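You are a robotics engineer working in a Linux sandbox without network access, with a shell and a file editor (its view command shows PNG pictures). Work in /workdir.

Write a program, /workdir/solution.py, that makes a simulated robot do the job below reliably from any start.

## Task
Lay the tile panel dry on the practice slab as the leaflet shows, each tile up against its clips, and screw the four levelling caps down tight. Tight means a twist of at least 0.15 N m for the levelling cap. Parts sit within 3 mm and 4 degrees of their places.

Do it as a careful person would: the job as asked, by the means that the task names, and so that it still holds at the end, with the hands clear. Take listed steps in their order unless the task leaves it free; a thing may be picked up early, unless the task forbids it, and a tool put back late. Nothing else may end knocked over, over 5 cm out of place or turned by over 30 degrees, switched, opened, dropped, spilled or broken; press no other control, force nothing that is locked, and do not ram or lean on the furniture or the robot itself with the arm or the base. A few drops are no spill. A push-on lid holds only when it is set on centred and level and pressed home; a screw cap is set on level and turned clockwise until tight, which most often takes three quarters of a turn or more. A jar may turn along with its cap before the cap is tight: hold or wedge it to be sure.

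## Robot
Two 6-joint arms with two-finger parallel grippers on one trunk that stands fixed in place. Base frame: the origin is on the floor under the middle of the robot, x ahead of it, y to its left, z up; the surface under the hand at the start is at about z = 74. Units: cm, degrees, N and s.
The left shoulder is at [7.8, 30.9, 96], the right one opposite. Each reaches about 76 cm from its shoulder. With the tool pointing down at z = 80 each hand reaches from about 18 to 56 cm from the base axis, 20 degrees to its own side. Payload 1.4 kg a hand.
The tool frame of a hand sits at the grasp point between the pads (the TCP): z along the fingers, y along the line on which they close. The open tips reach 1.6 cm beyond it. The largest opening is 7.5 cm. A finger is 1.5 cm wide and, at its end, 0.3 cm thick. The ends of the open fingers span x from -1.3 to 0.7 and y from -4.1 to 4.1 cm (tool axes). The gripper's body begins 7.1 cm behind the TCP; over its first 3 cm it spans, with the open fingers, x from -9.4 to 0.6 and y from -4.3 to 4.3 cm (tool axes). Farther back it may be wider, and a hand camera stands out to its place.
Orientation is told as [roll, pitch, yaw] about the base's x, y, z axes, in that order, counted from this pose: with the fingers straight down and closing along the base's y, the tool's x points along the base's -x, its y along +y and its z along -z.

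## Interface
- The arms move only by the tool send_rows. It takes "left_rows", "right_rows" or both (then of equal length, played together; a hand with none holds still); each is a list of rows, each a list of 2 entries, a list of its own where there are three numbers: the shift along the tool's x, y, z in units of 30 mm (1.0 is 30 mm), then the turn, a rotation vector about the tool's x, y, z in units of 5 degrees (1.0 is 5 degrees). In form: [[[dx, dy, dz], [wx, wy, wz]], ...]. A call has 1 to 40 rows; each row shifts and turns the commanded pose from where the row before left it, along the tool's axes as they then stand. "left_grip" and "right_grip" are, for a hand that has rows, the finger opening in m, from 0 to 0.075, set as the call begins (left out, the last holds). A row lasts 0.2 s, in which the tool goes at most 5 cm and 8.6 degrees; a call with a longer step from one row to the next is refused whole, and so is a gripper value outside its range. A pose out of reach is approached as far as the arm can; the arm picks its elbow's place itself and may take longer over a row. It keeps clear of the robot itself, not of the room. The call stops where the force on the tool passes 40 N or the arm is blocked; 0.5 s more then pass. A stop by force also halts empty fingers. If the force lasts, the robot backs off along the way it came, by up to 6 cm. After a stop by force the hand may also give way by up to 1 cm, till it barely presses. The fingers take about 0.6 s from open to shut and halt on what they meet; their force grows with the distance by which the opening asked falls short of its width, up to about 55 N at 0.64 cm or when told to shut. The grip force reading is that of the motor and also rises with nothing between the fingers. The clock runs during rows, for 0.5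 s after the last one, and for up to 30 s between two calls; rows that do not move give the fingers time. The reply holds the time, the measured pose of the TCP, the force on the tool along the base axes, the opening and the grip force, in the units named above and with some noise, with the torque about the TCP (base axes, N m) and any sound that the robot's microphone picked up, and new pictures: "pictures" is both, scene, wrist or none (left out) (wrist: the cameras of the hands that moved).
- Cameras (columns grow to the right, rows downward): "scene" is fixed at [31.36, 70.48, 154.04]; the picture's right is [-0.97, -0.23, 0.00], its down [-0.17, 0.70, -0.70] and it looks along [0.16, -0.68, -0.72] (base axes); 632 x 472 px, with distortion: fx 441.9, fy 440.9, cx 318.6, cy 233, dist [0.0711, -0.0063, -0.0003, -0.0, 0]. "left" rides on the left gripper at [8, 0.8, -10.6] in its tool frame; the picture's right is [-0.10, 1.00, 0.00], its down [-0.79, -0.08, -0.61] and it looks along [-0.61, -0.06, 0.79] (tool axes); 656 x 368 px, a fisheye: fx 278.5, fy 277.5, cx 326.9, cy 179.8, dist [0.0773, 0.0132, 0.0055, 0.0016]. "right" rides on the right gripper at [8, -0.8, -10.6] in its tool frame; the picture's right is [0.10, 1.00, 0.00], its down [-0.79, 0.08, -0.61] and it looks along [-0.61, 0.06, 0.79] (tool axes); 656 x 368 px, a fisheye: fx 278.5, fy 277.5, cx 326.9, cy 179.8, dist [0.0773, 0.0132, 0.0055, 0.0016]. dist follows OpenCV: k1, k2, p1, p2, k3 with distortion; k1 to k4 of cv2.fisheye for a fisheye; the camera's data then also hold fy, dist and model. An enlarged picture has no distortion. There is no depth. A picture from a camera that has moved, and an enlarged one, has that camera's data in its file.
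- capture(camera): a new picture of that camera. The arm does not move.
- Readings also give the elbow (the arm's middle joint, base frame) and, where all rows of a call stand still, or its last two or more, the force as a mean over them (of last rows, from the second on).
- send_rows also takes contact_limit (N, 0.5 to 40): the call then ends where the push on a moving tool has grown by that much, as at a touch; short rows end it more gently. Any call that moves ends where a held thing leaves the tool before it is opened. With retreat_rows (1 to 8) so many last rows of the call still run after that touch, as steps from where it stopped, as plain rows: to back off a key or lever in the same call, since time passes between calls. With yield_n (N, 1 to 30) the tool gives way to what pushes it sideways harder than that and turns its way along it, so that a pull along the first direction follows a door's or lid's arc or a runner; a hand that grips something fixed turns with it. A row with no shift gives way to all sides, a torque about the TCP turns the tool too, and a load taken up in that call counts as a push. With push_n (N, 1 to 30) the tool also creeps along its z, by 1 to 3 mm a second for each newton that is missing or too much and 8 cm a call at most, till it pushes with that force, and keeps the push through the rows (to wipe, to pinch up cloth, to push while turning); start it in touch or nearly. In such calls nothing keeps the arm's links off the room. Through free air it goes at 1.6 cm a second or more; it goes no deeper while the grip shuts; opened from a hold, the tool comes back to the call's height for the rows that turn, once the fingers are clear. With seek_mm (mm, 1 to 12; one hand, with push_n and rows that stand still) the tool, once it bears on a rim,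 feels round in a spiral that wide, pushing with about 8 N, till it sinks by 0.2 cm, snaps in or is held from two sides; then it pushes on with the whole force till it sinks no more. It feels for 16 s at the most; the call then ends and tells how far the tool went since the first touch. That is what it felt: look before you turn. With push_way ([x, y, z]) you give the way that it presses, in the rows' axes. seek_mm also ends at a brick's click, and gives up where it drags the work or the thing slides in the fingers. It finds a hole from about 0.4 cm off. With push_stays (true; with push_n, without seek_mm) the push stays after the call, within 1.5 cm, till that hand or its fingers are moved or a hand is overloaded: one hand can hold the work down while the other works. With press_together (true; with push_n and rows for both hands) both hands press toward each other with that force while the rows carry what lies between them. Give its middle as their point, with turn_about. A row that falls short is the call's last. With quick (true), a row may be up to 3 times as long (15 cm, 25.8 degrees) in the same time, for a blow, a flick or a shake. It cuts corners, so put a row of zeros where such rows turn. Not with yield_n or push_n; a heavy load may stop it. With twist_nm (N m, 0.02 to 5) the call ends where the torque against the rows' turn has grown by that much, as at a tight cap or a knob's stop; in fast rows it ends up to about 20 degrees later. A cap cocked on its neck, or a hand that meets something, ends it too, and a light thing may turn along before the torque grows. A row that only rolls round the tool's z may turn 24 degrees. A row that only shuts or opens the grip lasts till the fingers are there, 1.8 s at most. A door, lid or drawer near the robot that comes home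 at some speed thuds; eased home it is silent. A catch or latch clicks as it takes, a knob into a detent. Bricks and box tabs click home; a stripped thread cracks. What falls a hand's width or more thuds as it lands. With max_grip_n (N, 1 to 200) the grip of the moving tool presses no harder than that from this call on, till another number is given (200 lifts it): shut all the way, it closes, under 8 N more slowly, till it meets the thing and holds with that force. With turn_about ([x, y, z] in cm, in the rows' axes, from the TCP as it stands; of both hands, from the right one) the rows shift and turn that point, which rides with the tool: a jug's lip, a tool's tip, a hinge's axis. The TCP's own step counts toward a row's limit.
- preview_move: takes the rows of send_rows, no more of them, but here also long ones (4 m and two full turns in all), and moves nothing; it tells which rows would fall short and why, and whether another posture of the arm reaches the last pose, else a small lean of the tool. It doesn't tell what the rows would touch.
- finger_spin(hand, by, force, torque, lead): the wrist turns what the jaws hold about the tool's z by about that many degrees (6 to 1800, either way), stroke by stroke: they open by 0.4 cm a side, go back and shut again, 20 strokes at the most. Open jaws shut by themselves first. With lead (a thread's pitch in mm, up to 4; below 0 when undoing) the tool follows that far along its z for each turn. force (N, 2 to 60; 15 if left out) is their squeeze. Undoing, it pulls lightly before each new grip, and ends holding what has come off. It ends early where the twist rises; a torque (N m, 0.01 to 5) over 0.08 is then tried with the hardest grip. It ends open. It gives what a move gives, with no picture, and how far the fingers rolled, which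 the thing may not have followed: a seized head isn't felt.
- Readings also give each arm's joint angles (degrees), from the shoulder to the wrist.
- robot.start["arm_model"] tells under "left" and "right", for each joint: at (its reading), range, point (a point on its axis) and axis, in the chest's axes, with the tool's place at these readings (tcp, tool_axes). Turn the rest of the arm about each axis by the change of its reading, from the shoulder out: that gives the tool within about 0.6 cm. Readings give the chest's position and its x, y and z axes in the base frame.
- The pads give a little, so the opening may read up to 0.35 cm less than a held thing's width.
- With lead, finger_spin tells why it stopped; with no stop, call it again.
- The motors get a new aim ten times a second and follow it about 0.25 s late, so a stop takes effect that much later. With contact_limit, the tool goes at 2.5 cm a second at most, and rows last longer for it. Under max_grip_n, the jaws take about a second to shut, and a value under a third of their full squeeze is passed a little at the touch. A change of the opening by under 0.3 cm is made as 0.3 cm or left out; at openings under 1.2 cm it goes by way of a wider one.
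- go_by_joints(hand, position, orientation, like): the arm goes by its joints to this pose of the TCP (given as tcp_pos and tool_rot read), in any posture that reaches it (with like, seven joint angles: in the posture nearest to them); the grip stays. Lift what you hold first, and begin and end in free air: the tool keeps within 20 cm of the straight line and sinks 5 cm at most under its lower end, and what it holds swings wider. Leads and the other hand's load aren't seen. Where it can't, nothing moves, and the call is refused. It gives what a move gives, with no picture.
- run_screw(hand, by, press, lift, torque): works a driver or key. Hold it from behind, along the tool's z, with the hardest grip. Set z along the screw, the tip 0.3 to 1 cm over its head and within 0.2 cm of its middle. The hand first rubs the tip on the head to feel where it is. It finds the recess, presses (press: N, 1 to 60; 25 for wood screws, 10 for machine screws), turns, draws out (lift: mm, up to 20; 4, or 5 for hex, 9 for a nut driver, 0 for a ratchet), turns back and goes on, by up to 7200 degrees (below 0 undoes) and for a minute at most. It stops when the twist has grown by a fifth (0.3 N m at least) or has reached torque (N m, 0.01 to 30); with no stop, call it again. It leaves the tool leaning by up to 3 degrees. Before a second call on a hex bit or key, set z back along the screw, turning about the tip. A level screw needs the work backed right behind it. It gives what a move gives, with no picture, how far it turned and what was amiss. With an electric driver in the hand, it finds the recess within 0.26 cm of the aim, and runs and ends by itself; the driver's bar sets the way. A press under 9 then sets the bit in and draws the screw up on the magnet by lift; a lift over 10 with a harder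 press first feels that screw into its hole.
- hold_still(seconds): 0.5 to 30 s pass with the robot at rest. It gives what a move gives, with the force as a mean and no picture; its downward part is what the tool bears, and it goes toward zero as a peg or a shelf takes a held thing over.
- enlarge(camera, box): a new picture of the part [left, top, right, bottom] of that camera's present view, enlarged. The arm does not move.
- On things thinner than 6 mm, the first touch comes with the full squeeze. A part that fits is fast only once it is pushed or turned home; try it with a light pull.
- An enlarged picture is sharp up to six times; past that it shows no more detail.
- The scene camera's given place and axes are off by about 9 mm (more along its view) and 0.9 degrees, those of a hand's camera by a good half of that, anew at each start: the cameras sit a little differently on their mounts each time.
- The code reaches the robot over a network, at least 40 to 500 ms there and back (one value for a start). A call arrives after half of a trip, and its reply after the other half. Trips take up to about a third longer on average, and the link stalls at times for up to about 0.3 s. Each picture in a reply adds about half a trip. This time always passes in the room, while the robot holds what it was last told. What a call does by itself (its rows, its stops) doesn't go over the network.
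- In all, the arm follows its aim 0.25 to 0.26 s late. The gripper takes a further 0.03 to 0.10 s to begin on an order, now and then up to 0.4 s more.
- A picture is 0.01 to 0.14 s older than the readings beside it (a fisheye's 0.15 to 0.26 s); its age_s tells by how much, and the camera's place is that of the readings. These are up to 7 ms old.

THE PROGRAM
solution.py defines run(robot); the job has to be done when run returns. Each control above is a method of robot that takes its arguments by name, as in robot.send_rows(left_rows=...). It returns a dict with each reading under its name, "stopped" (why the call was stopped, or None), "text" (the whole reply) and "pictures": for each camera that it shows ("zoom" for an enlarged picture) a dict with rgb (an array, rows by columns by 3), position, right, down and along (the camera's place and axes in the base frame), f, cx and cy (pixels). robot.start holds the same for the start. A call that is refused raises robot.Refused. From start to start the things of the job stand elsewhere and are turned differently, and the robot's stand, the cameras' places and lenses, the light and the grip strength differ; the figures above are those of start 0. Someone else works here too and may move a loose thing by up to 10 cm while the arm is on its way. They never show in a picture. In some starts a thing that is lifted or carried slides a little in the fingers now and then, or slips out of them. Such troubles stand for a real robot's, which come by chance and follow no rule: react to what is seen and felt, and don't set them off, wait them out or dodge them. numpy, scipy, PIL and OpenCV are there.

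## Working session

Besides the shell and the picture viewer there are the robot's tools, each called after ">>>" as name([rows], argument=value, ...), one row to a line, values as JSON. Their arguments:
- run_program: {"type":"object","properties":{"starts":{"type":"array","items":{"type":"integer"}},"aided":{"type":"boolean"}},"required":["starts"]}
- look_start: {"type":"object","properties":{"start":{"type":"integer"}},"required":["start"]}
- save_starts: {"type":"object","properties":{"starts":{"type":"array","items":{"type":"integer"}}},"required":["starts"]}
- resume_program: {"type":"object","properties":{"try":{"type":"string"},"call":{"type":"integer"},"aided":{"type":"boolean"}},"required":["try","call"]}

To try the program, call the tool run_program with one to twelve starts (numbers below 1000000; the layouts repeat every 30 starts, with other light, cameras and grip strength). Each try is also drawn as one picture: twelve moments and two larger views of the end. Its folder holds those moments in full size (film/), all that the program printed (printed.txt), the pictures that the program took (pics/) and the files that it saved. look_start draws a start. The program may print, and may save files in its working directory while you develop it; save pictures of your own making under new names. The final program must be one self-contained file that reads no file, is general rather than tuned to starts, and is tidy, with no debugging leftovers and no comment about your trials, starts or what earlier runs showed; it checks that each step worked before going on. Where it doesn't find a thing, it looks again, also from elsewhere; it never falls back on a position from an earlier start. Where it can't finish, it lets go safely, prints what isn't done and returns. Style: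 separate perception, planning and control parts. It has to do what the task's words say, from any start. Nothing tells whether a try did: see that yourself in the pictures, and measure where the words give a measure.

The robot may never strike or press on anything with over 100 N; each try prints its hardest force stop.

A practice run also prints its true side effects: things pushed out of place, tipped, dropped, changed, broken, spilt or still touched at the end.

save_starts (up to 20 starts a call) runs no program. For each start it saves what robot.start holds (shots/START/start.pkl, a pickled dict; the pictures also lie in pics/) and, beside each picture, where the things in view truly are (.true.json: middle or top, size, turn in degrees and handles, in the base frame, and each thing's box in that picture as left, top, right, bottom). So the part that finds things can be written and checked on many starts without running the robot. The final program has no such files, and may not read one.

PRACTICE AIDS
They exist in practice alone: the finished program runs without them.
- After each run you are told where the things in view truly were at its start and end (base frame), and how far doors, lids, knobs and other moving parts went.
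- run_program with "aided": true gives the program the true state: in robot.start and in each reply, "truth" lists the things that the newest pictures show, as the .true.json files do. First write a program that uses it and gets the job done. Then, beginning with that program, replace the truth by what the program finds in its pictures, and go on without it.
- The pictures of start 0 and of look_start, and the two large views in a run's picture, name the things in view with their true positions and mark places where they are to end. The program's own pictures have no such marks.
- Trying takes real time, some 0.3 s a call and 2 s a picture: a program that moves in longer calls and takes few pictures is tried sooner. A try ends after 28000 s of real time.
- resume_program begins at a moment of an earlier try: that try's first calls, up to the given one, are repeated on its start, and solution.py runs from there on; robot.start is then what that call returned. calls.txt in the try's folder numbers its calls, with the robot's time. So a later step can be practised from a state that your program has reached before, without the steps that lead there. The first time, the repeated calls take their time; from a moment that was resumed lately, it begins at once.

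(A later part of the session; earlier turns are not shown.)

```bash
cd /workdir/dev; cat src/50_search.py; cat lib2.py; cat mock.py | head -150; ls ../runs | tail -30
```

```text
# =============================================================================
# Perception: finding the slab and the parts in a picture
# =============================================================================

class TopView:
    """A picture redrawn as seen from above on a level plane; rows run along x, columns along y."""

    def __init__(self, look, low, high, z, cell):
        self.low, self.cell, self.z = np.asarray(low, float), cell, z
        xs, ys = (np.arange(a, b, cell) for a, b in zip(low, high))
        points = np.stack(np.meshgrid(xs, ys, [z], indexing="ij"), -1)[:, :, 0]
        self.colours = look.views[0].colours(look.views[0].project(look.in_camera(points)))
        coarse = points[1::3, 1::3]
        seen = np.float32(look.sees(coarse.reshape(-1, 3)).reshape(coarse.shape[:2]))
        self.seen = cv2.resize(seen, points.shape[1::-1], interpolation=cv2.INTER_NEAREST)

    def mean(self, values, half, yaw, centre=(0.0, 0.0), hole=None):
        """At each cell the mean of the values over a turned oblong, and the share of it that is seen."""
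        reach = math.ceil((math.hypot(*half) + math.hypot(*centre)) / self.cell)
        cells = np.stack(np.mgrid[-reach:reach + 1, -reach:reach + 1], -1) * self.cell
        local = np.abs(cells @ turn(UP * yaw)[:2, :2] - centre)
        kernel = np.float32((local <= half).all(axis=-1) & ((local > hole).any(axis=-1) if hole else True))
        kernel /= kernel.sum()
        share = cv2.filter2D(self.seen, -1, kernel, borderType=cv2.BORDER_CONSTANT)
        total = cv2.filter2D(np.float32(values) * self.seen, -1, kernel, borderType=cv2.BORDER_CONSTANT)
        return total / np.maximum(share, 0.02), share

    def peaks(self, scores, yaws, apart, least, count):
        """The best places, as flat poses, from one map of scores for each yaw."""
        best, turned = np.max(scores, axis=0), np.argmax(scores, axis=0)
        tops = np.argwhere((best == ndimage.maximum_filter(best, round(apart / self.cell) * 2 + 1)) & (best > least))
        tops = sorted(map(tuple, tops), key=lambda cell: -best[cell])[:count]
        return [flat_pose((*(self.low + np.array(cell) * self.cell), self.z), yaws[turned[cell]]) for cell in tops]


def slab_guesses(look):
    """Where a bright, even oblong of the slab's size shows; the look is in the base's axes."""
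    top = TopView(look, (15, -50), (85, 50), 0.0, 0.6)
    bright = np.log(top.colours[..., 2] + 0.1)
    yaws, scores = np.arange(-24, 25, 4), []
    inner, outer = np.array(SLAB_HALF) - 0.5, np.array(SLAB_HALF) + 2.0
    for yaw in yaws:
        inside, share = top.mean(bright, inner, yaw)
        scatter = np.sqrt(np.maximum(top.mean(bright ** 2, inner, yaw)[0] - inside ** 2, 0))
        around, _ = top.mean(bright, outer, yaw, hole=SLAB_HALF)
        scores.append((inside - around - scatter) * np.minimum(share / 0.6, 1))
    return top.peaks(scores, yaws, 3.0, 0.05, 3)


def slab_grey(picture, look, slab):
    """The colour of the slab's top in a picture."""
    across, along = np.meshgrid(np.linspace(-7, 7, 15), np.linspace(-13, 13, 27))
    points = apply(slab, np.stack([across.ravel(), along.ravel(), np.zeros(across.size)], 1))
    pixels = look.views[0].project(look.in_camera(points[look.sees(points)])).round().astype(int)
    return np.median(picture["rgb"][pixels[:, 1], pixels[:, 0]], axis=0) if len(pixels) > 30 else None


class Eye:
    """A hand's camera with what has been learnt about it and its arm."""

    def __init__(self, linkage, picture, tool_as_read):
        axes = np.stack([picture["right"], picture["down"], picture["along"]], 1)
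        camera = pose(picture["position"], Rotation.from_matrix(axes).as_matrix())
        self.calibration = Calibration(linkage, inverse(tool_as_read) @ camera)
        self.grey, self.knows_slab = np.full(3, 170.0), False
        self.joints = self.slack = None

    def look(self, pictures, joints, slack, opening):
        self.joints, self.slack = joints, slack
        return self._update(Look([View(picture, self.grey) for picture in pictures], None, None, opening))

    def _update(self, look):
        look.tool = self.calibration.tool(self.joints, self.slack)
        look.eye = look.tool @ self.calibration.camera()
        return look

    def find_slab(self, picture, joints, slack, opening):
        """Searches the picture for the slab and, if it is there, makes it the work frame."""
        calibration, fits = self.calibration, []
        look = self.look([picture], joints, slack, opening)
        for guess in slab_guesses(look):
            grey = slab_grey(picture, look, guess)
            if grey is not None:
                trial = Look([View(picture, grey)], look.eye, look.tool, opening)
                fit = fit_shape(SLAB, guess, spread_of(1.2, 3.0), trial)
                fits.append((fit_shape(SLAB, fit.pose, spread_of(0.4, 1.0), trial), grey))
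        fits = [(fit, grey) for fit, grey in fits if fit.holds(0.7, 0.45)]
        if not fits:
            return
        fit, self.grey = max(fits, key=lambda pair: pair[0].agreement * pair[0].seen)
        base, seen_at = calibration.base, inverse(look.eye) @ fit.pose
        calibration.base = inverse(flat_pose((*fit.pose[:2, 3], 0.0), yaw_of(fit.pose))) @ base
        look = self.look([picture], joints, slack, opening)
        self.knows_slab = self.learn_from_slab(look, (), look.eye @ seen_at)
        if not self.knows_slab:
            calibration.base = base

    def learn_from_slab(self, look, parts, found=None):
        """Corrects the calibration, and the look with it, by where the slab shows."""
        calibration = self.calibration

        def shows(state):
            return look.eye @ inverse(calibration.tool(self.joints, self.slack, state) @ calibration.camera(state))

        def measure(guess, spread):
            if found is not None:
                guess, spread = found, spread_of(0.3, 1.0)
            fit = fit_shape(SLAB, guess, spread, look, parts)
            if fit.seen > 0.08 and fit.agreement < 0.85:
                wider = fit_shape(SLAB, guess, spread + spread_of(0.3, 0.5), look, parts)
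                if wider.agreement > fit.agreement + 0.1:
                    fit = wider
            return fit if fit.holds(0.6, 0.08) else None

        doubt = spread_of(0.02, 0.04)
        fit = calibration.learn(shows, measure, doubt)
        self.last = fit  # DEV
        if fit is not None:
            look.eye = inverse(fit.pose) @ look.eye
            look.tool = look.eye @ inverse(calibration.camera())
        return fit is not None

    def learn_from_fingers(self, look):
        """Corrects the camera's seat by where the open fingers show."""
        def measure(guess, spread):
            fingers = open_fingers(look.opening)
            fits = [fit_shape(fingers, shifted(guess, look.eye[:3, 2] * depth), spread, look, None)
                    for depth in (0.0, -1.0, 1.0)]
            fit = max(fits, key=lambda fit: fit.agreement)
            return fit if fit.holds(0.85) else None

        fit = self.calibration.learn(lambda state: look.eye @ inverse(self.calibration.camera(state)), measure,
                                     spread_of(0.01, 0.05))
        self.last = fit  # DEV
        self._update(look)
        return fit is not None
exec(open('/workdir/dev/lib.py').read())
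KINDS={k.name:k for k in STOCK}
def looks(run):
    """the looks of a run, with the notes that follow them"""
    R=records(run);o=[];pics=[]
    for e in R:
        if e[0]=='note':
            n=e[1]
            if n.get('tag')=='look':o.append(dict(n,n=e[2],pics=pics[-n['nv']:],notes=[]))
            elif o and e[2]==o[-1]['n']:o[-1]['notes'].append(n)
        elif e[0] not in('refused','start'):pics+=list(e[2]['pictures'].values())
    return o
def mklook(d):
    l=Look([View(dict(p,rgb=cv2.imread(p['file'])[...,::-1].copy()),d['grey']) for p in d['pics']],d['eye'],d['tool'],d['w'],d['ok'])
    l.parts=[Part(KINDS[k],p,spread_of(.1,1),1,pl) for k,p,pl in d['parts']];return l
def show(run,ns,out,view=-1,cols=3,sc=.6,dots=True):
    L=looks(run);ims=[]
    for n in ns:
        d=min(L,key=lambda d:abs(d['n']-n));l=mklook(d);v=l.views[view];im=img(v)
        for t in d['notes']:
            if 'pose' in t and dots:drawres(im,KINDS[t['kind']],t['pose'],l,v,[p for p in l.parts if norm(p.pose[:3,3]-t['pose'][:3,3])>1.5])
        im=im[::-1,::-1].copy();cv2.putText(im,str(d['n']),(5,25),0,.9,(255,255,0),2);ims.append(im)
    mont(ims,cols,out,sc)
import json
KN={'black brick tile':BLACK,'white brick tile':WHITE,'green brick tile':GREEN,'levelling clip':CLIP,'edge trim':TRIM,'levelling cap':CAP}
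def things(s):return json.load(open(glob.glob(f'/workdir/shots/{s%30}/pics/*scene.true.json')[0]))['things']
def slab_at(s):
    c=[t for t in things(s) if 'cap' in t['name']][0]['centre'];return np.array([c[0]-12,c[1]-41,76.2])
def true_parts(s):
    S=slab_at(s);o=[]
    for t in things(s):
        k=KN[t['name']];h={'tile':1.0,'clip':3.2,'trim':1.3,'cap':3.4}[k.sort]
        p=Part(k,flat_pose(np.array(t['centre'])-S-UP*h/2,t['yaw']+90));p.tilt=t['tilt'];p.t=t;o.append(p)
    return o
def truths(run):
    o={}
    for e in records(run):
        if e[0] not in('note','refused') and e[2].get('truth'):o[e[2]['_n']]=[t for t in e[2]['truth'] if t['name'] in KN]
    return o
def slab_of(run):
    s=int(run.split('start')[1])%30;return np.array(SL[s]+(76.2,))
SL={1:(50,4),3:(50,4),6:(55,4),8:(50,-11),9:(50,-11),11:(45,4),12:(55,9),14:(45,-11),16:(45,-1),19:(50,-6),26:(55,-6),28:(50,4),0:(55,-1),2:(55,-6),4:(50,-1),7:(55,-1),10:(55,-6),18:(50,4),20:(50,-6),25:(50,-1),29:(50,4),24:(45,4)}
H={'tile':1.0,'clip':3.2,'trim':1.3,'cap':3.4}
def tparts(T,S):
    o=[]
    for t in T:
        k=KN[t['name']];p=Part(k,flat_pose(np.array(t['centre'])-S-UP*H[k.sort]/2,t['yaw']+90),spread_of(.1,1));p.tilt=t['tilt'];o.append(p)
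    return o
def tlooks(run):
    TR=truths(run);S=slab_of(run);L=looks(run)
    for d in L:
        T=TR.get(d['n']-d['nv']+1) or TR.get(d['n']) or [];d['true']=tparts(T,S)
    return L
def desc(T):
    y=T[:3,1];return f'{T[:3,3].round(1)} yaw{math.degrees(math.atan2(-y[0],y[1])):.0f} t{math.degrees(math.asin(-T[2,0])):.0f} r{math.degrees(math.asin(y[2])):.0f}'
# logic test: ideal robot, fake vision, injected faults.  python3 mock.py START FAULTRATE [v]
exec(open('/workdir/dev/lib.py').read());exec(open('/workdir/dev/truth.py').read())
import random,io,traceback,collections
def desc(T):return ''
class R_:
    n=0
    def note(s,**k):pass
    def checkpoint(s,j):pass
REC=R_()
Lag.lead=lambda s,*a:np.zeros(6);Lag.learn=lambda s,*a:None
Arm.give=lambda s,*a:np.zeros(6)
PL=[p for st in leaflet_steps() for p in st]
class Mock:
    class Refused(Exception):pass
    def __init__(s,start,f):
        s.f=f;s.S=slab_at(start);s.P=true_parts(start);s.t=0;s.cnt=collections.Counter()
        while sum(p.kind is CAP for p in s.P)<4:s.P.append(Part(CAP,flat_pose((12,41-6*sum(p.kind is CAP for p in s.P),-1))))
        s.st=pickle.load(open(f'/workdir/shots/{start%30}/start.pkl','rb'))
        s.L={h:Linkage(1 if h=='left' else -1,s.st['chest position']) for h in('left','right')}
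        s.T={h:read_pose(s.st,h) for h in s.L};s.w={h:7.5 for h in s.L};s.held={h:None for h in s.L}
        s.start=dict(s.st,**s.reply())
        s.start['pictures']=s.st['pictures']
    def work(s,h):return shifted(s.T[h],-s.S)
    def reply(s,stopped=None):
        r=dict(stopped=stopped,text='',pictures={'left':None,'right':None})
        for h in s.L:
            T=s.T[h];r[h+'_tcp_pos']=T[:3,3].copy();r[h+'_tool_rot']=Rotation.from_matrix(T[:3,:3]@FINGERS_DOWN).as_euler('xyz',degrees=True)
            r[h+'_joint angles']=np.insert(s.L[h].joints(T),2,0);r[h+'_grip_width']=s.w[h];r[h+'_contact_force']=r[h+'_moment']=[0,0,0]
        return r
    def luck(s,p,name):
        x=random.random()<p*s.f;s.cnt[name]+=x;return x
    def drop(s,h,wild=False):
        p=s.held[h][0];s.held[h]=None
        for pl in PL:
            if pl.kind is p.kind and not wild:
                e=pl.error(p)
                if norm(e[:2])<1.0 and e[2]<1.6:
                    p.pose=flat_pose(pl.pose[:3,3]+(UP*max(e[2],0) if p.kind is CAP else 0)+(pl.outward*e[0]*pl.outward[0] if pl.outward is not None else 0))
                    if s.luck(.15,'misseat') and not getattr(p,'spun',0)>100:p.pose=shifted(p.pose,(.0,.5,.2))
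                    return
        c=p.centre+(np.r_[np.random.randn(2)*2,0] if wild else 0)
        z=Terrain([q for q in s.P if q is not p]).heights(c[None])[0]
        p.pose=flat_pose((*c[:2],min(z,1.0)),yaw_of(p.pose))
    def send_rows(s,**k):
        h='left' if 'left_rows' in k else 'right';rows=k[h+'_rows'];REC.n+=1;s.t+=.2*len(rows)+.9
        assert 1<=len(rows)<=40
        if s.luck(.002,'refused'):raise s.Refused('mock')
        g=k.get(h+'_grip')
        if g is not None:
            assert 0<=g<=.075;g*=100
            if s.held[h] and g>s.w[h]:s.drop(h)
            if not s.held[h]:
                s.w[h]=g;W=s.work(h);mid=apply(W,(0,0,.8))
                p=min(s.P,key=lambda p:p.distance(mid[None])[0])
                if g==0 and p.distance(mid[None])[0]<.5 and not s.luck(.08,'miss'):
                    pts=apply(inverse(W)@p.pose,p.kind.shape.skin[0]);pts=pts[(abs(pts[:,0])<1.2)&(pts[:,2]<1.4)&(pts[:,2]>-1)]
                    s.w[h]=np.ptp(pts[:,1])-.1 if len(pts) else 0;s.held[h]=(p,inverse(W)@p.pose)
        for d,w in rows:
            assert norm(d)*3<=5.0 and norm(w)*5<=8.6
            if norm(d)>.01 and s.luck(.0006,'force'):return s.reply('the force passed 40 N')
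            s.T[h]=s.T[h]@pose(np.array(d)*3,turn(np.array(w)*5))
            if s.held[h]:
                p,rel=s.held[h]
                if 'twist_nm' in k and p.kind is CAP:
                    dy=-(s.T[h][:3,:3]@np.array(w)*5)[2];p.pose=shifted(p.pose,-UP*dy/360*.3);p.spun=getattr(p,'spun',0)+dy
                    tq=(1.0-p.pose[2,3])*1200*.02
                    if tq>k['twist_nm'] and dy>0:return s.reply('the torque has grown')
                elif getattr(p,'spun',0)==0 or 'twist_nm' not in k and p.kind is not CAP:p.pose=s.work(h)@rel
                else:p.pose=s.work(h)@rel
                if 'twist_nm' not in k and s.luck(.001,'slip'):
                    s.drop(h,True);s.w[h]=0;return s.reply('the held thing left')
        if s.luck(.004,'nudge'):
            p=random.choice(s.P)
            if not over_slab(p.centre):
                q=Part(p.kind,shifted(p.pose,np.r_[np.random.randn(2)*3,0]))
                if not over_slab(q.centre,6) and (abs(q.centre[:2])<(18,50)).all() and all(o is p or o.distance(apply(q.pose,q.kind.shape.skin[0])).min()>.5 for o in s.P):p.pose=q.pose
        return s.reply()
    def go_by_joints(s,hand,position,orientation,like):
        REC.n+=1;s.t+=1.5
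        if s.luck(.05,'refused2'):raise s.Refused('mock')
        s.T[hand]=pose(position,Rotation.from_euler('xyz',orientation,degrees=True).as_matrix()@FINGERS_DOWN);return s.reply()
def fs(e,*a):
    e.calibration.state[:]=0;e.calibration.base=pose(-M.S);e.knows_slab=not M.luck(.2,'noslab')
Eye.find_slab=fs;Eye.learn_from_slab=lambda e,*a:not M.luck(.03,'unanch');Eye.learn_from_fingers=lambda e,l:True;Eye.last=None
Eye.look=lambda e,p,j,sl,o:(setattr(e,'joints',j),setattr(e,'slack',sl),e._update(Look([],None,None,o)))[-1]
Arm.enlarge=lambda *a:None
def inview(p,look):
    c=look.in_camera(p.centre);return norm(c)<45 and unit(c)[2]>.65
def update(sc,look,sought=None):
    for p in list(sc.parts):
        if not p.placed and inview(p,look):
            q=min((q for q in M.P if q.kind is p.kind),key=lambda q:norm(q.centre-p.centre))
            if norm(q.centre-p.centre)<1:p.pose=q.pose.copy()
            else:sc.lose(p)
    for q in M.P:
        if q.kind in sc.lacking() and inview(q,look) and not any(p.kind is q.kind and norm(p.centre-q.centre)<1.7 for p in sc.parts):
            sc.parts.append(Part(q.kind,q.pose.copy(),spread_of(.05,.5),.9))
Scene.update=update
def refine(sc,p,guess,level,looks):
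    q=min((q for q in M.P if q.kind is p.kind),key=lambda q:norm(q.pose[:3,3]-guess[:3,3]))
    if norm(q.centre-apply(guess,p.kind.shape.centre))>1.5:return []
    p.pose,p.spread=q.pose.copy(),spread_of(.03,.2);return [.9]*len(looks)
Scene.refine=refine;Scene.is_gone=lambda *a:True
def find_in_hand(kind,guess,look,others):
    for h in M.held:
        if M.held[h]:
            p=M.held[h][0];return min(p.pose@symmetries(kind),key=lambda T:norm(T-guess)),False
    return None,False
_push=Hands.push
def push(h,pu,d):
    _push(h,pu,d);c=apply(pu.tool,(0,0,1))+pu.direction*3
    p=min(M.P,key=lambda p:norm(p.centre-c))
    if not M.luck(.2,'badpush'):p.pose=shifted(p.pose,pu.direction*d)
Hands.push=push
_screw=Hands.screw
def screw(h,st,ht):
    r=_screw(h,st,ht)
    if M.luck(.2,'drag'):
        p=min((p for p in M.P if p.kind.sort=='tile' and abs(p.centre[0])>3),key=lambda p:norm(p.centre-st.foot));p.pose=shifted(p.pose,X_AXIS*np.sign(p.centre[0])*.4)
    return r
Hands.screw=screw
st=int(sys.argv[1]);random.seed(st);np.random.seed(st);M=Mock(st,float(sys.argv[2]));t0=time.time();buf=io.StringIO()
try:
    with contextlib.redirect_stdout(sys.stdout if len(sys.argv)>3 else buf):run(M)
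except Exception:traceback.print_exc()
open(f'/tmp/mock{st}.txt','w').write(buf.getvalue())
bad=[pl.name for pl in PL if not any(q.kind is pl.kind and pl.admits(q) for q in M.P)]
print(st,'calls',REC.n,'robot s %.0f cpu %.0f'%(M.t,time.time()-t0),dict(+M.cnt),'BAD',bad,'caps',[round((1-p.pose[2,3])*24,2) for p in M.P if p.kind is CAP],buf.getvalue()[-200:].split('\n')[-2:])
012_start0
012_start2
012_start24
013_start24
014_start24
015_start24
016_start1
016_start11
016_start12
016_start14
016_start16
016_start19
016_start26
016_start28
016_start3
016_start6
016_start8
016_start9
017_start30
017_start32
017_start34
017_start36
017_start37
017_start39
017_start40
017_start48
017_start49
017_start50
017_start55
017_start59
```

```bash
cd /workdir/runs; for s in 30 34 40; do echo == $s; awk '/review/{f=1} f' 017_start$s/log.txt | grep -E "review|inspect|NOT|looking|no pick|no part|Not done|TIME|END|tighten|loosen|push " | tail -45 | cut -c1-200; done
```

```text
== 30
   #1108 inspect -80 [0.96] [ 0.03  0.2  -0.23  1.63  0.57  1.1 ] sd [0.02 0.06 0.08 0.46 1.02 0.2 ] False False
   #1111 inspect 0 [0.95 0.87] [-0.14 -0.01  0.06  0.05 -0.22  0.76] sd [0.02 0.01 0.03 0.25 0.25 0.2 ] True True
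#1111 review the white tile in the middle row at y = 10
   #1116 inspect -80 [0.96] [ 0.08 -0.08 -0.15 -0.9   1.09  0.72] sd [0.03 0.05 0.08 0.42 1.38 0.25] True False
   #1119 inspect 0 [0.98 0.72] [-0.07  0.06  0.01  0.04  0.02  0.91] sd [0.03 0.03 0.04 0.26 0.3  0.26] True True
#1119 review the green tile in the far row at y = 10
   #1122 inspect -80 [0.85] [ 0.27 -0.16 -0.14 -0.48  3.51 -0.42] sd [0.06 0.09 0.13 0.81 1.26 0.44] False False
   #1125 inspect 0 [0.98] [ 0.05  0.07  0.02  0.07 -0.07  0.07] sd [0.06 0.04 0.05 0.27 0.24 0.38] True True
#1125 review the green tile in the near row at y = 10
   #1128 inspect -80 [0.88] [-0.09  0.02  0.17  1.45 -0.39  0.38] sd [0.02 0.02 0.08 0.61 1.39 0.13] True False
   #1131 inspect 0 [0.74] [-0.1   0.    0.02  0.04 -0.02  0.45] sd [0.01 0.02 0.05 0.26 0.28 0.13] True True
   #1134 inspect -45 [0.74 0.61] [-0.06  0.04  0.06  0.17 -0.07  0.43] sd [0.02 0.02 0.03 0.23 0.28 0.16] True True
#1134 review the edge trim at y = 16
   #1137 inspect -80 [0.72] [ 0.05 -0.45  0.03 -0.12 -0.31 -0.22] sd [0.03 0.02 0.11 2.35 1.29 0.1 ] False True
   #1140 inspect 0 [0.96] [ 0.01  0.01  0.05 -0.02 -0.09 -0.3 ] sd [0.02 0.01 0.04 0.27 0.24 0.07] True True
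   #1143 inspect -45 [0.96 0.8 ] [ 0.07  0.03  0.03 -0.03 -0.04 -0.24] sd [0.01 0.01 0.03 0.34 0.23 0.11] True True
#1143 looking for black tile [-0.09 -0.11  0.51]
#1174 no pick for the black tile in the middle row at y = 0 [-12.08  12.2    2.58] 69.11167322937504
#1174 looking for black tile [-12.08  12.2    2.58]
#1188 no pick for the black tile in the middle row at y = 0 [-12.48   0.03   0.98] 66.31495234053992
#1188 looking for black tile [-12.48   0.03   0.98]
#1271 no part for the black tile in the middle row at y = 0
#1297 review the cap at x = 3, y = 5
   #1300 inspect -80 [0.96] [-0.04  0.15  0.17 -0.49 -0.13  0.06] sd [0.04 0.07 0.1  0.61 0.62 2.39] True True
#1300 review the cap at x = -3, y = 5
   #1303 inspect -80 [0.88] [-0.05  0.21  0.23 -0.75 -0.25 -0.13] sd [0.03 0.05 0.08 0.53 0.41 2.48] True True
#1303 review the white tile in the far row at y = 0
   #1306 inspect -80 [0.67] [ 0.41 -0.13 -0.02  0.5   8.08  1.33] sd [0.16 0.16 0.19 0.95 1.14 0.86] False True
   #1309 inspect 0 [0.72] [ 0.36 -0.03  0.74  0.87 -3.48  1.54] sd [0.19 0.09 0.13 0.74 0.9  1.29] False True
   #1312 inspect -45 [0.72] [ 0.36 -0.03  0.74  0.87 -3.48  1.54] sd [0.19 0.09 0.13 0.74 0.9  1.29] False True
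   #1315 inspect 40 not anchored
#1315 NOT SEATED the white tile in the far row at y = 0 False
#1315 review the white tile in the near row at y = 0
   #1318 inspect -80 [0.8] [ 0.05 -0.16 -0.2  -0.71  0.12  0.92] sd [0.02 0.06 0.08 0.39 0.86 0.2 ] True False
   #1321 inspect 0 [0.97 0.85] [-0.1   0.03 -0.    0.16 -0.21  0.93] sd [0.02 0.01 0.03 0.24 0.25 0.2 ] True True
#1321 review the cap at x = 3, y = -5
   #1324 inspect -80 [0.98] [-0.07  0.09  0.08 -0.75 -0.27  0.1 ] sd [0.04 0.06 0.05 0.52 0.52 2.45] True True
#1324 review the cap at x = -3, y = -5
   #1328 inspect -80 [0.98] [-0.04  0.18  0.15 -0.59 -0.46  0.5 ] sd [0.04 0.08 0.08 0.87 0.48 2.49] True True
#1328 no pick for the black tile in the middle row at y = 0 [-11.97  12.23   2.46] 69.07130697131714
#1328 looking for black tile [-11.97  12.23   2.46]
#1387 looking for black tile [-11.97  12.23   2.46]
#1447 no part for the black tile in the middle row at y = 0
TIME LIMIT
END #1474 t 3080 real 6002 cpu 258
== 34
#903 review the green tile in the near row at y = 10
   #906 inspect -80 [0.98] [-0.02  0.17  0.21 -0.03 -0.26 -0.34] sd [0.02 0.07 0.09 0.8  1.36 0.12] True False
   #909 inspect 0 [0.92] [-0.01  0.15  0.08  0.03 -0.05 -0.36] sd [0.01 0.04 0.05 0.27 0.28 0.12] True True
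#909 review the edge trim at y = 16
   #912 inspect -80 [1.] [ 0.07  0.06  0.06  1.93 -0.16 -0.04] sd [0.02 0.02 0.04 1.21 0.47 0.15] True True
   #915 inspect 0 [0.99 0.95] [ 0.07  0.02  0.04  0.05 -0.04 -0.12] sd [0.03 0.01 0.04 0.33 0.27 0.06] True True
#915 looking for black tile [0.06 0.09 0.53]
#930 no pick for the black tile in the middle row at y = 0 [-1.18  0.01  2.4 ] 99.78414167885566
#930 looking for black tile [-1.18  0.01  2.4 ]
#1012 no part for the black tile in the middle row at y = 0
#1094 review the cap at x = 3, y = 5
   #1097 inspect -80 [0.93] [-0.02  0.16  0.21 -0.25 -0.28  0.32] sd [0.03 0.05 0.08 0.5  0.39 2.48] True True
#1097 review the cap at x = -3, y = 5
   #1100 inspect -80 [0.93] [-0.04  0.24  0.28 -0.39 -0.31 -0.23] sd [0.02 0.04 0.09 0.49 0.34 2.41] True True
#1100 review the white tile in the far row at y = 0
   #1103 inspect -80 [0.72] [ 0.41 -0.16 -0.1   0.4   6.8   0.57] sd [0.08 0.09 0.12 0.74 0.93 0.6 ] False True
   #1106 inspect 0 [0.89 0.65] [ 0.1  -0.04 -0.02  0.24 -0.03  0.22] sd [0.04 0.03 0.04 0.25 0.26 0.31] True True
#1106 review the white tile in the near row at y = 0
   #1109 inspect -80 [0.92] [-0.08 -0.11  0.08  2.19 -0.89  0.9 ] sd [0.01 0.04 0.08 0.41 0.9  0.17] False False
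   #1112 inspect 0 [0.92 0.92] [-0.08  0.05  0.04  0.02 -0.34  0.54] sd [0.02 0.01 0.03 0.25 0.25 0.16] True True
#1112 review the cap at x = 3, y = -5
   #1115 inspect -80 [0.93] [-0.05  0.16  0.14 -0.34 -0.34  0.25] sd [0.04 0.07 0.07 0.7  0.51 2.45] True True
#1115 review the cap at x = -3, y = -5
   #1118 inspect -80 [0.98] [-0.07  0.17  0.18 -0.3  -0.23  0.09] sd [0.03 0.06 0.08 0.57 0.5  2.46] True True
#1118 no part for the black tile in the middle row at y = 0
#1203 looking for black tile [-1.4  -1.57  2.5 ]
#1271 looking for black tile [-1.4  -1.57  2.5 ]
#1291 no pick for the black tile in the middle row at y = 0 [-1.22  0.24  2.48] 99.65073876475638
#1291 looking for black tile [-1.22  0.24  2.48]
#1373 looking for black tile [-1.22  0.24  2.48]
#1401 no pick for the black tile in the middle row at y = 0 [-1.21 -0.53  2.49] 101.26599793456738
#1401 review the cap at x = 3, y = -5
   #1404 inspect -80 [0.96] [-0.08 -0.06  0.23  0.57 -0.09  0.27] sd [0.02 0.05 0.07 0.51 0.34 2.45] True True
#1404 review the cap at x = -3, y = -5
   #1407 inspect -80 [0.94] [-0.1  -0.06  0.27  0.37 -0.23  0.01] sd [0.02 0.04 0.09 0.53 0.36 2.38] True True
#1407 review the white tile in the far row at y = 0
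   #1410 inspect -80 [0.96] [0.06 0.02 0.05 0.59 0.32 0.59] sd [0.04 0.08 0.09 0.39 0.89 0.35] True True
#1410 review the white tile in the near row at y = 0
   #1413 inspect -80 [0.99] [-0.12  0.04  0.1   0.36  0.06  0.47] sd [0.02 0.04 0.08 0.51 0.96 0.2 ] True True
#1413 review the cap at x = 3, y = 5
   #1416 inspect -80 [0.97] [-0.07 -0.09  0.16  0.57 -0.37  0.56] sd [0.04 0.07 0.07 0.61 0.41 2.43] True True
#1416 review the cap at x = -3, y = 5
   #1419 inspect -80 [0.96] [-0.09 -0.06  0.19  0.53 -0.19 -0.32] sd [0.04 0.07 0.09 0.7  0.42 2.44] True True
Not done: the black tile in the middle row at y = 0 is not in place.
END #1420 t 2976 real 5716 cpu 232
== 40
#955 review the green tile in the near row at y = -10
   #958 inspect -80 [0.94] [-0.06  0.03  0.14 -1.38 -0.1   0.96] sd [0.02 0.02 0.07 0.51 1.16 0.13] True False
   #962 inspect 0 [0.94 0.61] [-0.06 -0.01  0.17 -1.3   0.36  0.83] sd [0.02 0.01 0.04 0.38 0.39 0.19] True True
#962 review the black tile in the middle row at y = 0
   #965 inspect -80 [0.74] [-0.03  0.01  0.09  0.71 -0.65  0.2 ] sd [0.04 0.08 0.11 0.76 2.25 0.47] True False
   #968 inspect 0 [0.74] [-0.03  0.01  0.09  0.71 -0.65  0.2 ] sd [0.04 0.08 0.11 0.76 2.25 0.47] True False
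   #971 inspect -45 [] [-0.03  0.01  0.09  0.71 -0.65  0.2 ] sd [0.04 0.08 0.11 0.76 2.25 0.47] True False
   #974 inspect 40 [] [-0.03  0.01  0.09  0.71 -0.65  0.2 ] sd [0.04 0.08 0.11 0.76 2.25 0.47] True False
#974 NOT SEATED the black tile in the middle row at y = 0 None
#974 review the white tile in the far row at y = 0
   #977 inspect -80 [0.9] [ 0.35  0.06 -0.1  -0.33  6.4  -0.67] sd [0.08 0.12 0.12 0.82 0.94 0.65] False True
   #982 inspect 0 [0.9] [ 0.07 -0.04  0.    0.04  0.   -0.25] sd [0.03 0.08 0.05 0.27 0.27 0.3 ] True True
#982 review the white tile in the near row at y = 0
   #985 inspect -80 [0.99] [-0.14  0.    0.06  0.23  0.04  0.57] sd [0.02 0.04 0.08 0.53 1.   0.19] True True
#985 review the white tile in the middle row at y = 10
   #988 inspect -80 [0.84] [-0.11 -0.08  0.06  0.02 -0.14  0.86] sd [0.06 0.11 0.1  0.49 0.64 0.57] True True
#988 review the green tile in the far row at y = 10
   #991 inspect -80 [0.81] [ 0.19 -0.15  0.1   0.45  0.12 -0.34] sd [0.07 0.13 0.09 0.34 0.43 0.39] True True
#991 review the green tile in the near row at y = 10
   #994 inspect -80 [0.67] [ 0.1   0.01  0.11  0.25 -0.03 -0.97] sd [0.05 0.13 0.16 0.75 0.82 0.23] True False
   #997 inspect 0 [0.73] [ 0.12  0.05  0.07  0.26  0.02 -0.95] sd [0.02 0.05 0.05 0.23 0.27 0.16] True True
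   #1000 inspect -45 [0.73] [ 0.12  0.05  0.07  0.26  0.02 -0.95] sd [0.02 0.05 0.05 0.23 0.27 0.16] True True
   #1003 inspect 40 [0.73] [ 0.12  0.05  0.07  0.26  0.02 -0.95] sd [0.02 0.05 0.05 0.23 0.27 0.16] True True
#1003 review the edge trim at y = 16
   #1008 inspect -80 [0.99] [ 0.05  0.04  0.01  2.19 -0.29 -0.03] sd [0.01 0.02 0.04 1.43 0.21 0.12] True True
   #1011 inspect 0 [0.93 0.94] [ 0.06  0.01  0.01  0.04 -0.1  -0.27] sd [0.02 0.01 0.03 0.33 0.18 0.05] True True
#1011 looking for black tile [-0.03  0.01  0.59]
#1077 looking for black tile [-0.03  0.01  0.59]
#1087 looking for black tile [-0.03  0.01  0.59]
#1116 looking for black tile [-0.03  0.01  0.59]
#1132 looking for black tile [-0.03  0.01  0.59]
#1198 looking for black tile [-0.03  0.01  0.59]
#1208 looking for black tile [-0.03  0.01  0.59]
#1219 looking for black tile [-0.03  0.01  0.59]
#1229 looking for black tile [-0.03  0.01  0.59]
#1242 looking for black tile [-0.03  0.01  0.59]
#1252 looking for black tile [-0.03  0.01  0.59]
#1263 looking for black tile [-0.03  0.01  0.59]
#1273 looking for black tile [-0.03  0.01  0.59]
#1284 looking for black tile [-0.03  0.01  0.59]
#1308 looking for black tile [-0.03  0.01  0.59]
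#1330 no pick for the black tile in the middle row at y = 0 [-1.39 -0.46  2.37] 89.94533280143874
#1330 looking for black tile [-1.39 -0.46  2.37]
TIME LIMIT
END #1371 t 2909 real 6000 cpu 261
```

```bash
cd /workdir/dev; cat lib.py | cut -c1-250; cat t57.py; cat vw.py; cat t43.py; cat tx.py
```

```text
import sys;sys.path.insert(0,"/workdir/dev")
import glob,pickle,time,sys,os
for f in sorted(glob.glob('/workdir/dev/src/*.py')): exec(compile(open(f).read(),f,'exec'))
np.set_printoptions(precision=2,suppress=True,linewidth=170)
from dump import mont
def draw(im,kind,placed,look,view,others=(),col=(0,255,255),sc=1):
    vis=visible_edges(kind.shape,placed,look,others);t=Trace(kind,placed,look,view,vis,2)
    if t.count:
        for p,o in zip(t.pixels,t.outline):cv2.circle(im,tuple(int(round(((x+.5)*sc-.5)*8)) for x in p),8,col if o else (255,0,255),-1,cv2.LINE_AA,3)
def img(view,sc=1):
    im=np.clip(view.image*175,0,255).astype(np.uint8)
    return cv2.resize(im,None,fx=sc,fy=sc,interpolation=cv2.INTER_CUBIC) if sc!=1 else im.copy()
def drawres(im,kind,placed,look,view,others=(),sc=1):
    vis=visible_edges(kind.shape,placed,look,others);t=Trace(kind,placed,look,view,vis,3)
    if not t.count:return
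    o,st=t.matches(np.zeros(t.count),2.2);noise=np.hypot(0.35,0.015*np.linalg.norm(t.gain,axis=1))
    for p,oo,s,n,ol in zip(t.pixels,o,st,noise,t.outline):
        col=((0,255,0) if ol else (0,200,255)) if abs(oo)<2.2*n and s>0.12 else (255,0,0) if s>0.12 else (255,0,255)
        cv2.circle(im,tuple(int(round(((x+.5)*sc-.5)*8)) for x in p),9,col,-1,cv2.LINE_AA,3)
def records(run):
    d=run if run.startswith('/') else '/workdir/runs/'+run;out=[];n=0
    with open(d+'/rec.pkl','rb') as f:
        while True:
            try:e=pickle.load(f)
            except EOFError:break
            if e[0] not in('note','refused'):
                if e[0]!='start':n+=1
                e[2]['_n']=n;e[2]['_d']=d
            out.append(e)
    files={k:iter(sorted(glob.glob(f'{d}/pics/*_{k}.png'),key=lambda f:int(os.path.basename(f).split('_')[0]))) for k in('left','right','scene','zoom')}
    for e in out:
        if e[0] not in('note','refused'):
            for k,p in e[2]['pictures'].items():p['file']=next(files[k],None)
    return out
def with_rgb(r):
    r=dict(r);r['pictures']={k:dict(p,rgb=cv2.imread(p['file'])[...,::-1].copy()) for k,p in r['pictures'].items()};return r
class End(BaseException):pass
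class Replay:
    class Refused(Exception):pass
    def __init__(s,run,stop=None):
        s.L=[e for e in records(run) if e[0]!='note'];s.start=with_rgb(s.L[0][2]);s.i=0;s.n=0;s.stop=stop
    def note(s,**kw):pass
    def __getattr__(s,name):
        def g(**kw):
            s.i+=1
            if s.i>=len(s.L) or (s.stop and s.n>=s.stop):raise End('end')
            e=s.L[s.i]
            if e[0]=='refused':raise s.Refused(e[2])
            if e[0]!=name:raise End(f'diverged at {s.n+1}: {name} vs {e[0]}')
            s.n+=1;return with_rgb(e[2])
        return g
exec(open('/workdir/dev/lib2.py').read())
# history of the true pose of the thing of a sort near a place: t57.py RUN word x y [radius]
run,word,x,y=sys.argv[1],sys.argv[2],float(sys.argv[3]),float(sys.argv[4]);r=float(sys.argv[5]) if len(sys.argv)>5 else 2;S=slab_of(run);last=None
for n,T in truths(run).items():
    for t in T:
        c=np.array(t['centre'])-S
        if word in t['name'] and norm(c[:2]-(x,y))<r:
            k=(tuple(c.round(2)),t['yaw'],t['tilt'])
            if k!=last:print(n,c,t['yaw'],t['tilt'])
            last=k
exec(open('/workdir/dev/lib.py').read())
KINDS={k.name:k for k in STOCK}
def looks(run):
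    """the looks of a run, with the notes that follow them"""
    R=records(run);o=[];pics=[]
    for e in R:
        if e[0]=='note':
            n=e[1]
            if n.get('tag')=='look':o.append(dict(n,n=e[2],pics=pics[-n['nv']:],notes=[]))
            elif o and e[2]==o[-1]['n']:o[-1]['notes'].append(n)
        elif e[0] not in('refused','start'):pics+=list(e[2]['pictures'].values())
    return o
def mklook(d):
    l=Look([View(dict(p,rgb=cv2.imread(p['file'])[...,::-1].copy()),d['grey']) for p in d['pics']],d['eye'],d['tool'],d['w'],d['ok'])
    l.parts=[Part(KINDS[k],p,spread_of(.1,1),1,pl) for k,p,pl in d['parts']];return l
def show(run,ns,out,view=-1,cols=3,sc=.6,dots=True):
    L=looks(run);ims=[]
    for n in ns:
        d=min(L,key=lambda d:abs(d['n']-n));l=mklook(d);v=l.views[view];im=img(v)
        for t in d['notes']:
            if 'pose' in t and dots:drawres(im,KINDS[t['kind']],t['pose'],l,v,[p for p in l.parts if norm(p.pose[:3,3]-t['pose'][:3,3])>1.5])
        im=im[::-1,::-1].copy();cv2.putText(im,str(d['n']),(5,25),0,.9,(255,255,0),2);ims.append(im)
    mont(ims,cols,out,sc)
if __name__=='__main__':show(sys.argv[1],list(map(int,sys.argv[3:])),'a.png',-1 if 'z' in sys.argv[2] else 0,3 if 'z' in sys.argv[2] else 2,.66 if 'z' in sys.argv[2] else 1,'n' not in sys.argv[2])
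exec(open('/workdir/dev/lib2.py').read())
ims=[]
for run,n in [a.split(':') for a in sys.argv[1:]]:
    d=min(looks('016_start'+run if '_' not in run else run),key=lambda d:abs(d['n']-int(n)));l=mklook(d)
    im=img(l.views[0])[::-1,::-1].copy();cv2.putText(im,f"{run}:{d['n']}",(5,25),0,.9,(255,255,0),2);ims.append(im)
mont(ims,2,'a.png',1)
exec(open('/workdir/dev/lib.py').read())
run,a,b=sys.argv[1],int(sys.argv[2]),int(sys.argv[3])
for e in records(run):
    if e[0]=='refused':
        if a<=n<=b:print('REFUSED',e[1] if 'position' in e[1] else '',e[2][:200])
    elif e[0]!='note':
        n=e[2]['_n']
        if a<=n<=b:
            k=dict(e[1]);h=k.pop('hand',None) or k.pop('camera',None) or ('left' if 'left_rows' in k else 'right');rows=k.pop(h+'_rows',[]);k.pop('like',0);k.pop('position',0);k.pop('orientation',0);r=e[2]
            print(n,e[0][:4],h,len(rows),{x:round(y,3) if isinstance(y,float) else y for x,y in k.items()},'t',r.get('time'),'q',np.delete(r.get(h+'_joint angles',[0]*7),2),'F',r.get(h+'_contact_force'),'M',r.get(h+'_moment'),'w',r.get(h+'_grip_width'),(r['text'].split('\n')[0][:260] if r['stopped'] or 'reach' in r['text'] else ''))
```

```bash
cd /workdir/runs; grep -nE "STOPPED|looking|NOT|no pick|no part|^#[0-9]+ the " 017_start37/log.txt | cut -c1-170 | head -70; cd ../dev; python3 t57.py 017_start37 trim 0 16 3 | head -20
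```

```text
3:#46 the edge trim at y = 16: right [  6.9 -34.2   1. ] yaw94 t10 r-12 cost 3.7 lean 0
14:#65 the edge trim at y = 16: left [-8.4 -1.3  2.2] yaw-90 t20 r-0 cost 0.1 lean 0
33:#96 the edge trim at y = -16: right [  9.6 -31.9   1.1] yaw89 t9 r-22 cost 2.6 lean 0
52:#125 the clip at x = 3, y = 5: right [ -2.2 -23.3   2. ] yaw90 t30 r-0 cost 0.5 lean 0
68:#153 the clip at x = 3, y = -5: right [ -0.9 -28.2   2.1] yaw-93 t20 r0 cost 0.2 lean 0
83:#175 the clip at x = -3, y = 5: right [ -2.5 -34.6   2.1] yaw-0 t20 r0 cost 0.1 lean 0
98:#198 the clip at x = -3, y = -5: right [ -8.4 -42.3   2.1] yaw10 t0 r0 cost 0.0 lean 0
113:#222 the white tile in the middle row at y = 10: left [ 1.5 40.1  0.7] yaw2 t38 r-0 cost 0.5 lean 0
130:#248 the black tile in the middle row at y = 0: right [-13.6 -31.5   0.7] yaw-3 t28 r-0 cost 0.8 lean 2
147:#272 the white tile in the middle row at y = -10: right [-18.7 -42.1   0.8] yaw-53 t30 r0 cost 0.1 lean 0
164:#298 the white tile in the far row at y = 0: left [-10.7  32.1   0.7] yaw0 t0 r0 cost 4.8 lean 0
175:#317 the white tile in the far row at y = 0: right [-8.7  5.4  1.6] yaw90 t46 r-0 cost 2.7 lean 0
200:#366 the green tile in the far row at y = 10: left [ 0.6 32.1  0.8] yaw-1 t28 r-0 cost 2.2 lean 2
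220:#401 the green tile in the far row at y = -10: right [-13.  -23.5   0.7] yaw2 t46 r0 cost 2.2 lean 0
241:#438 the green tile in the near row at y = -10: left [-12.6  40.1   0.8] yaw-0 t30 r-0 cost 1.3 lean 0
267:#492 the white tile in the near row at y = 0: left [ 1.7 24.1  0.8] yaw-2 t20 r0 cost 1.4 lean 0
292:#540 the green tile in the near row at y = 10: left [-12.8  25.1   0.8] yaw-4 t10 r-0 cost 0.6 lean 0
305:#558 STOPPED in serve: stopped in row 7 (left hand): the held thing left the tool; the commanded pose is now the measured one
307:#561 looking for green tile [-5.85 10.55  3.65]
310:#566 the green tile in the near row at y = 10: left [-5.9 10.6  1.9] yaw-90 t10 r-0 cost 4.0 lean 0
331:#605 the cap at x = 3, y = -5: left [11.4 28.7  2. ] yaw33 t46 r0 cost 1.0 lean 0
344:#627 the cap at x = 3, y = 5: left [11.4 23.1  2.2] yaw1 t38 r-0 cost 0.5 lean 0
357:#647 the cap at x = -3, y = 5: left [11.4 41.   2.1] yaw12 t38 r-0 cost 0.5 lean 0
370:#669 the cap at x = -3, y = -5: left [13.9 34.4  2. ] yaw2 t46 r-0 cost 1.0 lean 0
494:#957 NOT SEATED the edge trim at y = 16 False
496:#957 no pick for the edge trim at y = 16 [ 0.03 16.22  0.4 ] 62.93671946294118
500:#966 NOT SEATED the edge trim at y = 16 False
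502:#966 no pick for the edge trim at y = 16 [ 0.03 16.23  0.41] 64.2990956426723
506:#976 NOT SEATED the edge trim at y = 16 False
514:#985 no pick for the edge trim at y = 16 [ 0.02 16.23  0.41] 64.51005579038575
518:#994 NOT SEATED the edge trim at y = 16 False
520:#994 no pick for the edge trim at y = 16 [ 0.02 16.23  0.42] 64.5071668759194
524:#1004 NOT SEATED the edge trim at y = 16 False
526:#1004 no pick for the edge trim at y = 16 [ 0.02 16.23  0.41] 64.51963027258867
530:#1013 NOT SEATED the edge trim at y = 16 False
532:#1013 no pick for the edge trim at y = 16 [ 0.02 16.23  0.41] 64.72653786106643
536:#1022 NOT SEATED the edge trim at y = 16 False
546:#1038 no pick for the edge trim at y = 16 [ 0.02 16.23  0.41] 64.70154124044087
550:#1047 NOT SEATED the edge trim at y = 16 False
552:#1047 no pick for the edge trim at y = 16 [ 0.02 16.23  0.42] 64.72128072882775
556:#1056 NOT SEATED the edge trim at y = 16 False
558:#1056 no pick for the edge trim at y = 16 [ 0.03 16.21  0.38] 64.34108241993954
562:#1066 NOT SEATED the edge trim at y = 16 False
564:#1066 no pick for the edge trim at y = 16 [ 0.02 16.23  0.41] 64.52507440106751
568:#1075 NOT SEATED the edge trim at y = 16 False
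578:#1090 no pick for the edge trim at y = 16 [ 0.03 16.23  0.42] 64.54905433757386
582:#1100 NOT SEATED the edge trim at y = 16 False
584:#1100 no pick for the edge trim at y = 16 [ 0.03 16.23  0.41] 64.65609515472356
588:#1109 NOT SEATED the edge trim at y = 16 False
590:#1109 no pick for the edge trim at y = 16 [ 0.02 16.23  0.41] 64.64817202165499
594:#1118 NOT SEATED the edge trim at y = 16 False
596:#1118 no pick for the edge trim at y = 16 [ 0.02 16.23  0.4 ] 64.63814341601518
600:#1128 NOT SEATED the edge trim at y = 16 False
71 [-0.4 15.9  2.6] 89.0 15
72 [-0.4 15.9  2.6] 90.0 15
74 [-0.3 15.9  1.7] 90.0 15
75 [-0.2 15.9  0.7] 90.0 15
76 [ 0.1 15.9  0.7] 90.0 15
77 [ 0.1 15.9  0.6] 90.0 15
78 [ 0.1 16.   0.5] 89.0 14
79 [ 0.1 16.   0.5] 89.0 3
83 [ 0.  16.   0.3] 90.0 0
557 [ 0.  16.2  0.4] 90.0 39
571 [ 0.  16.2  0.4] 90.0 56
659 [ 0.  16.2  0.4] 90.0 57
726 [ 0.  16.2  0.4] 90.0 58
733 [ 0.  16.2  0.4] 90.0 59
741 [ 0.  16.2  0.4] 90.0 60
751 [ 0.  16.2  0.4] 90.0 62
753 [ 0.  16.2  0.4] 90.0 63
774 [ 0.  16.2  0.4] 90.0 64
791 [ 0.  16.2  0.4] 90.0 65
839 [ 0.  16.2  0.4] 90.0 66
```

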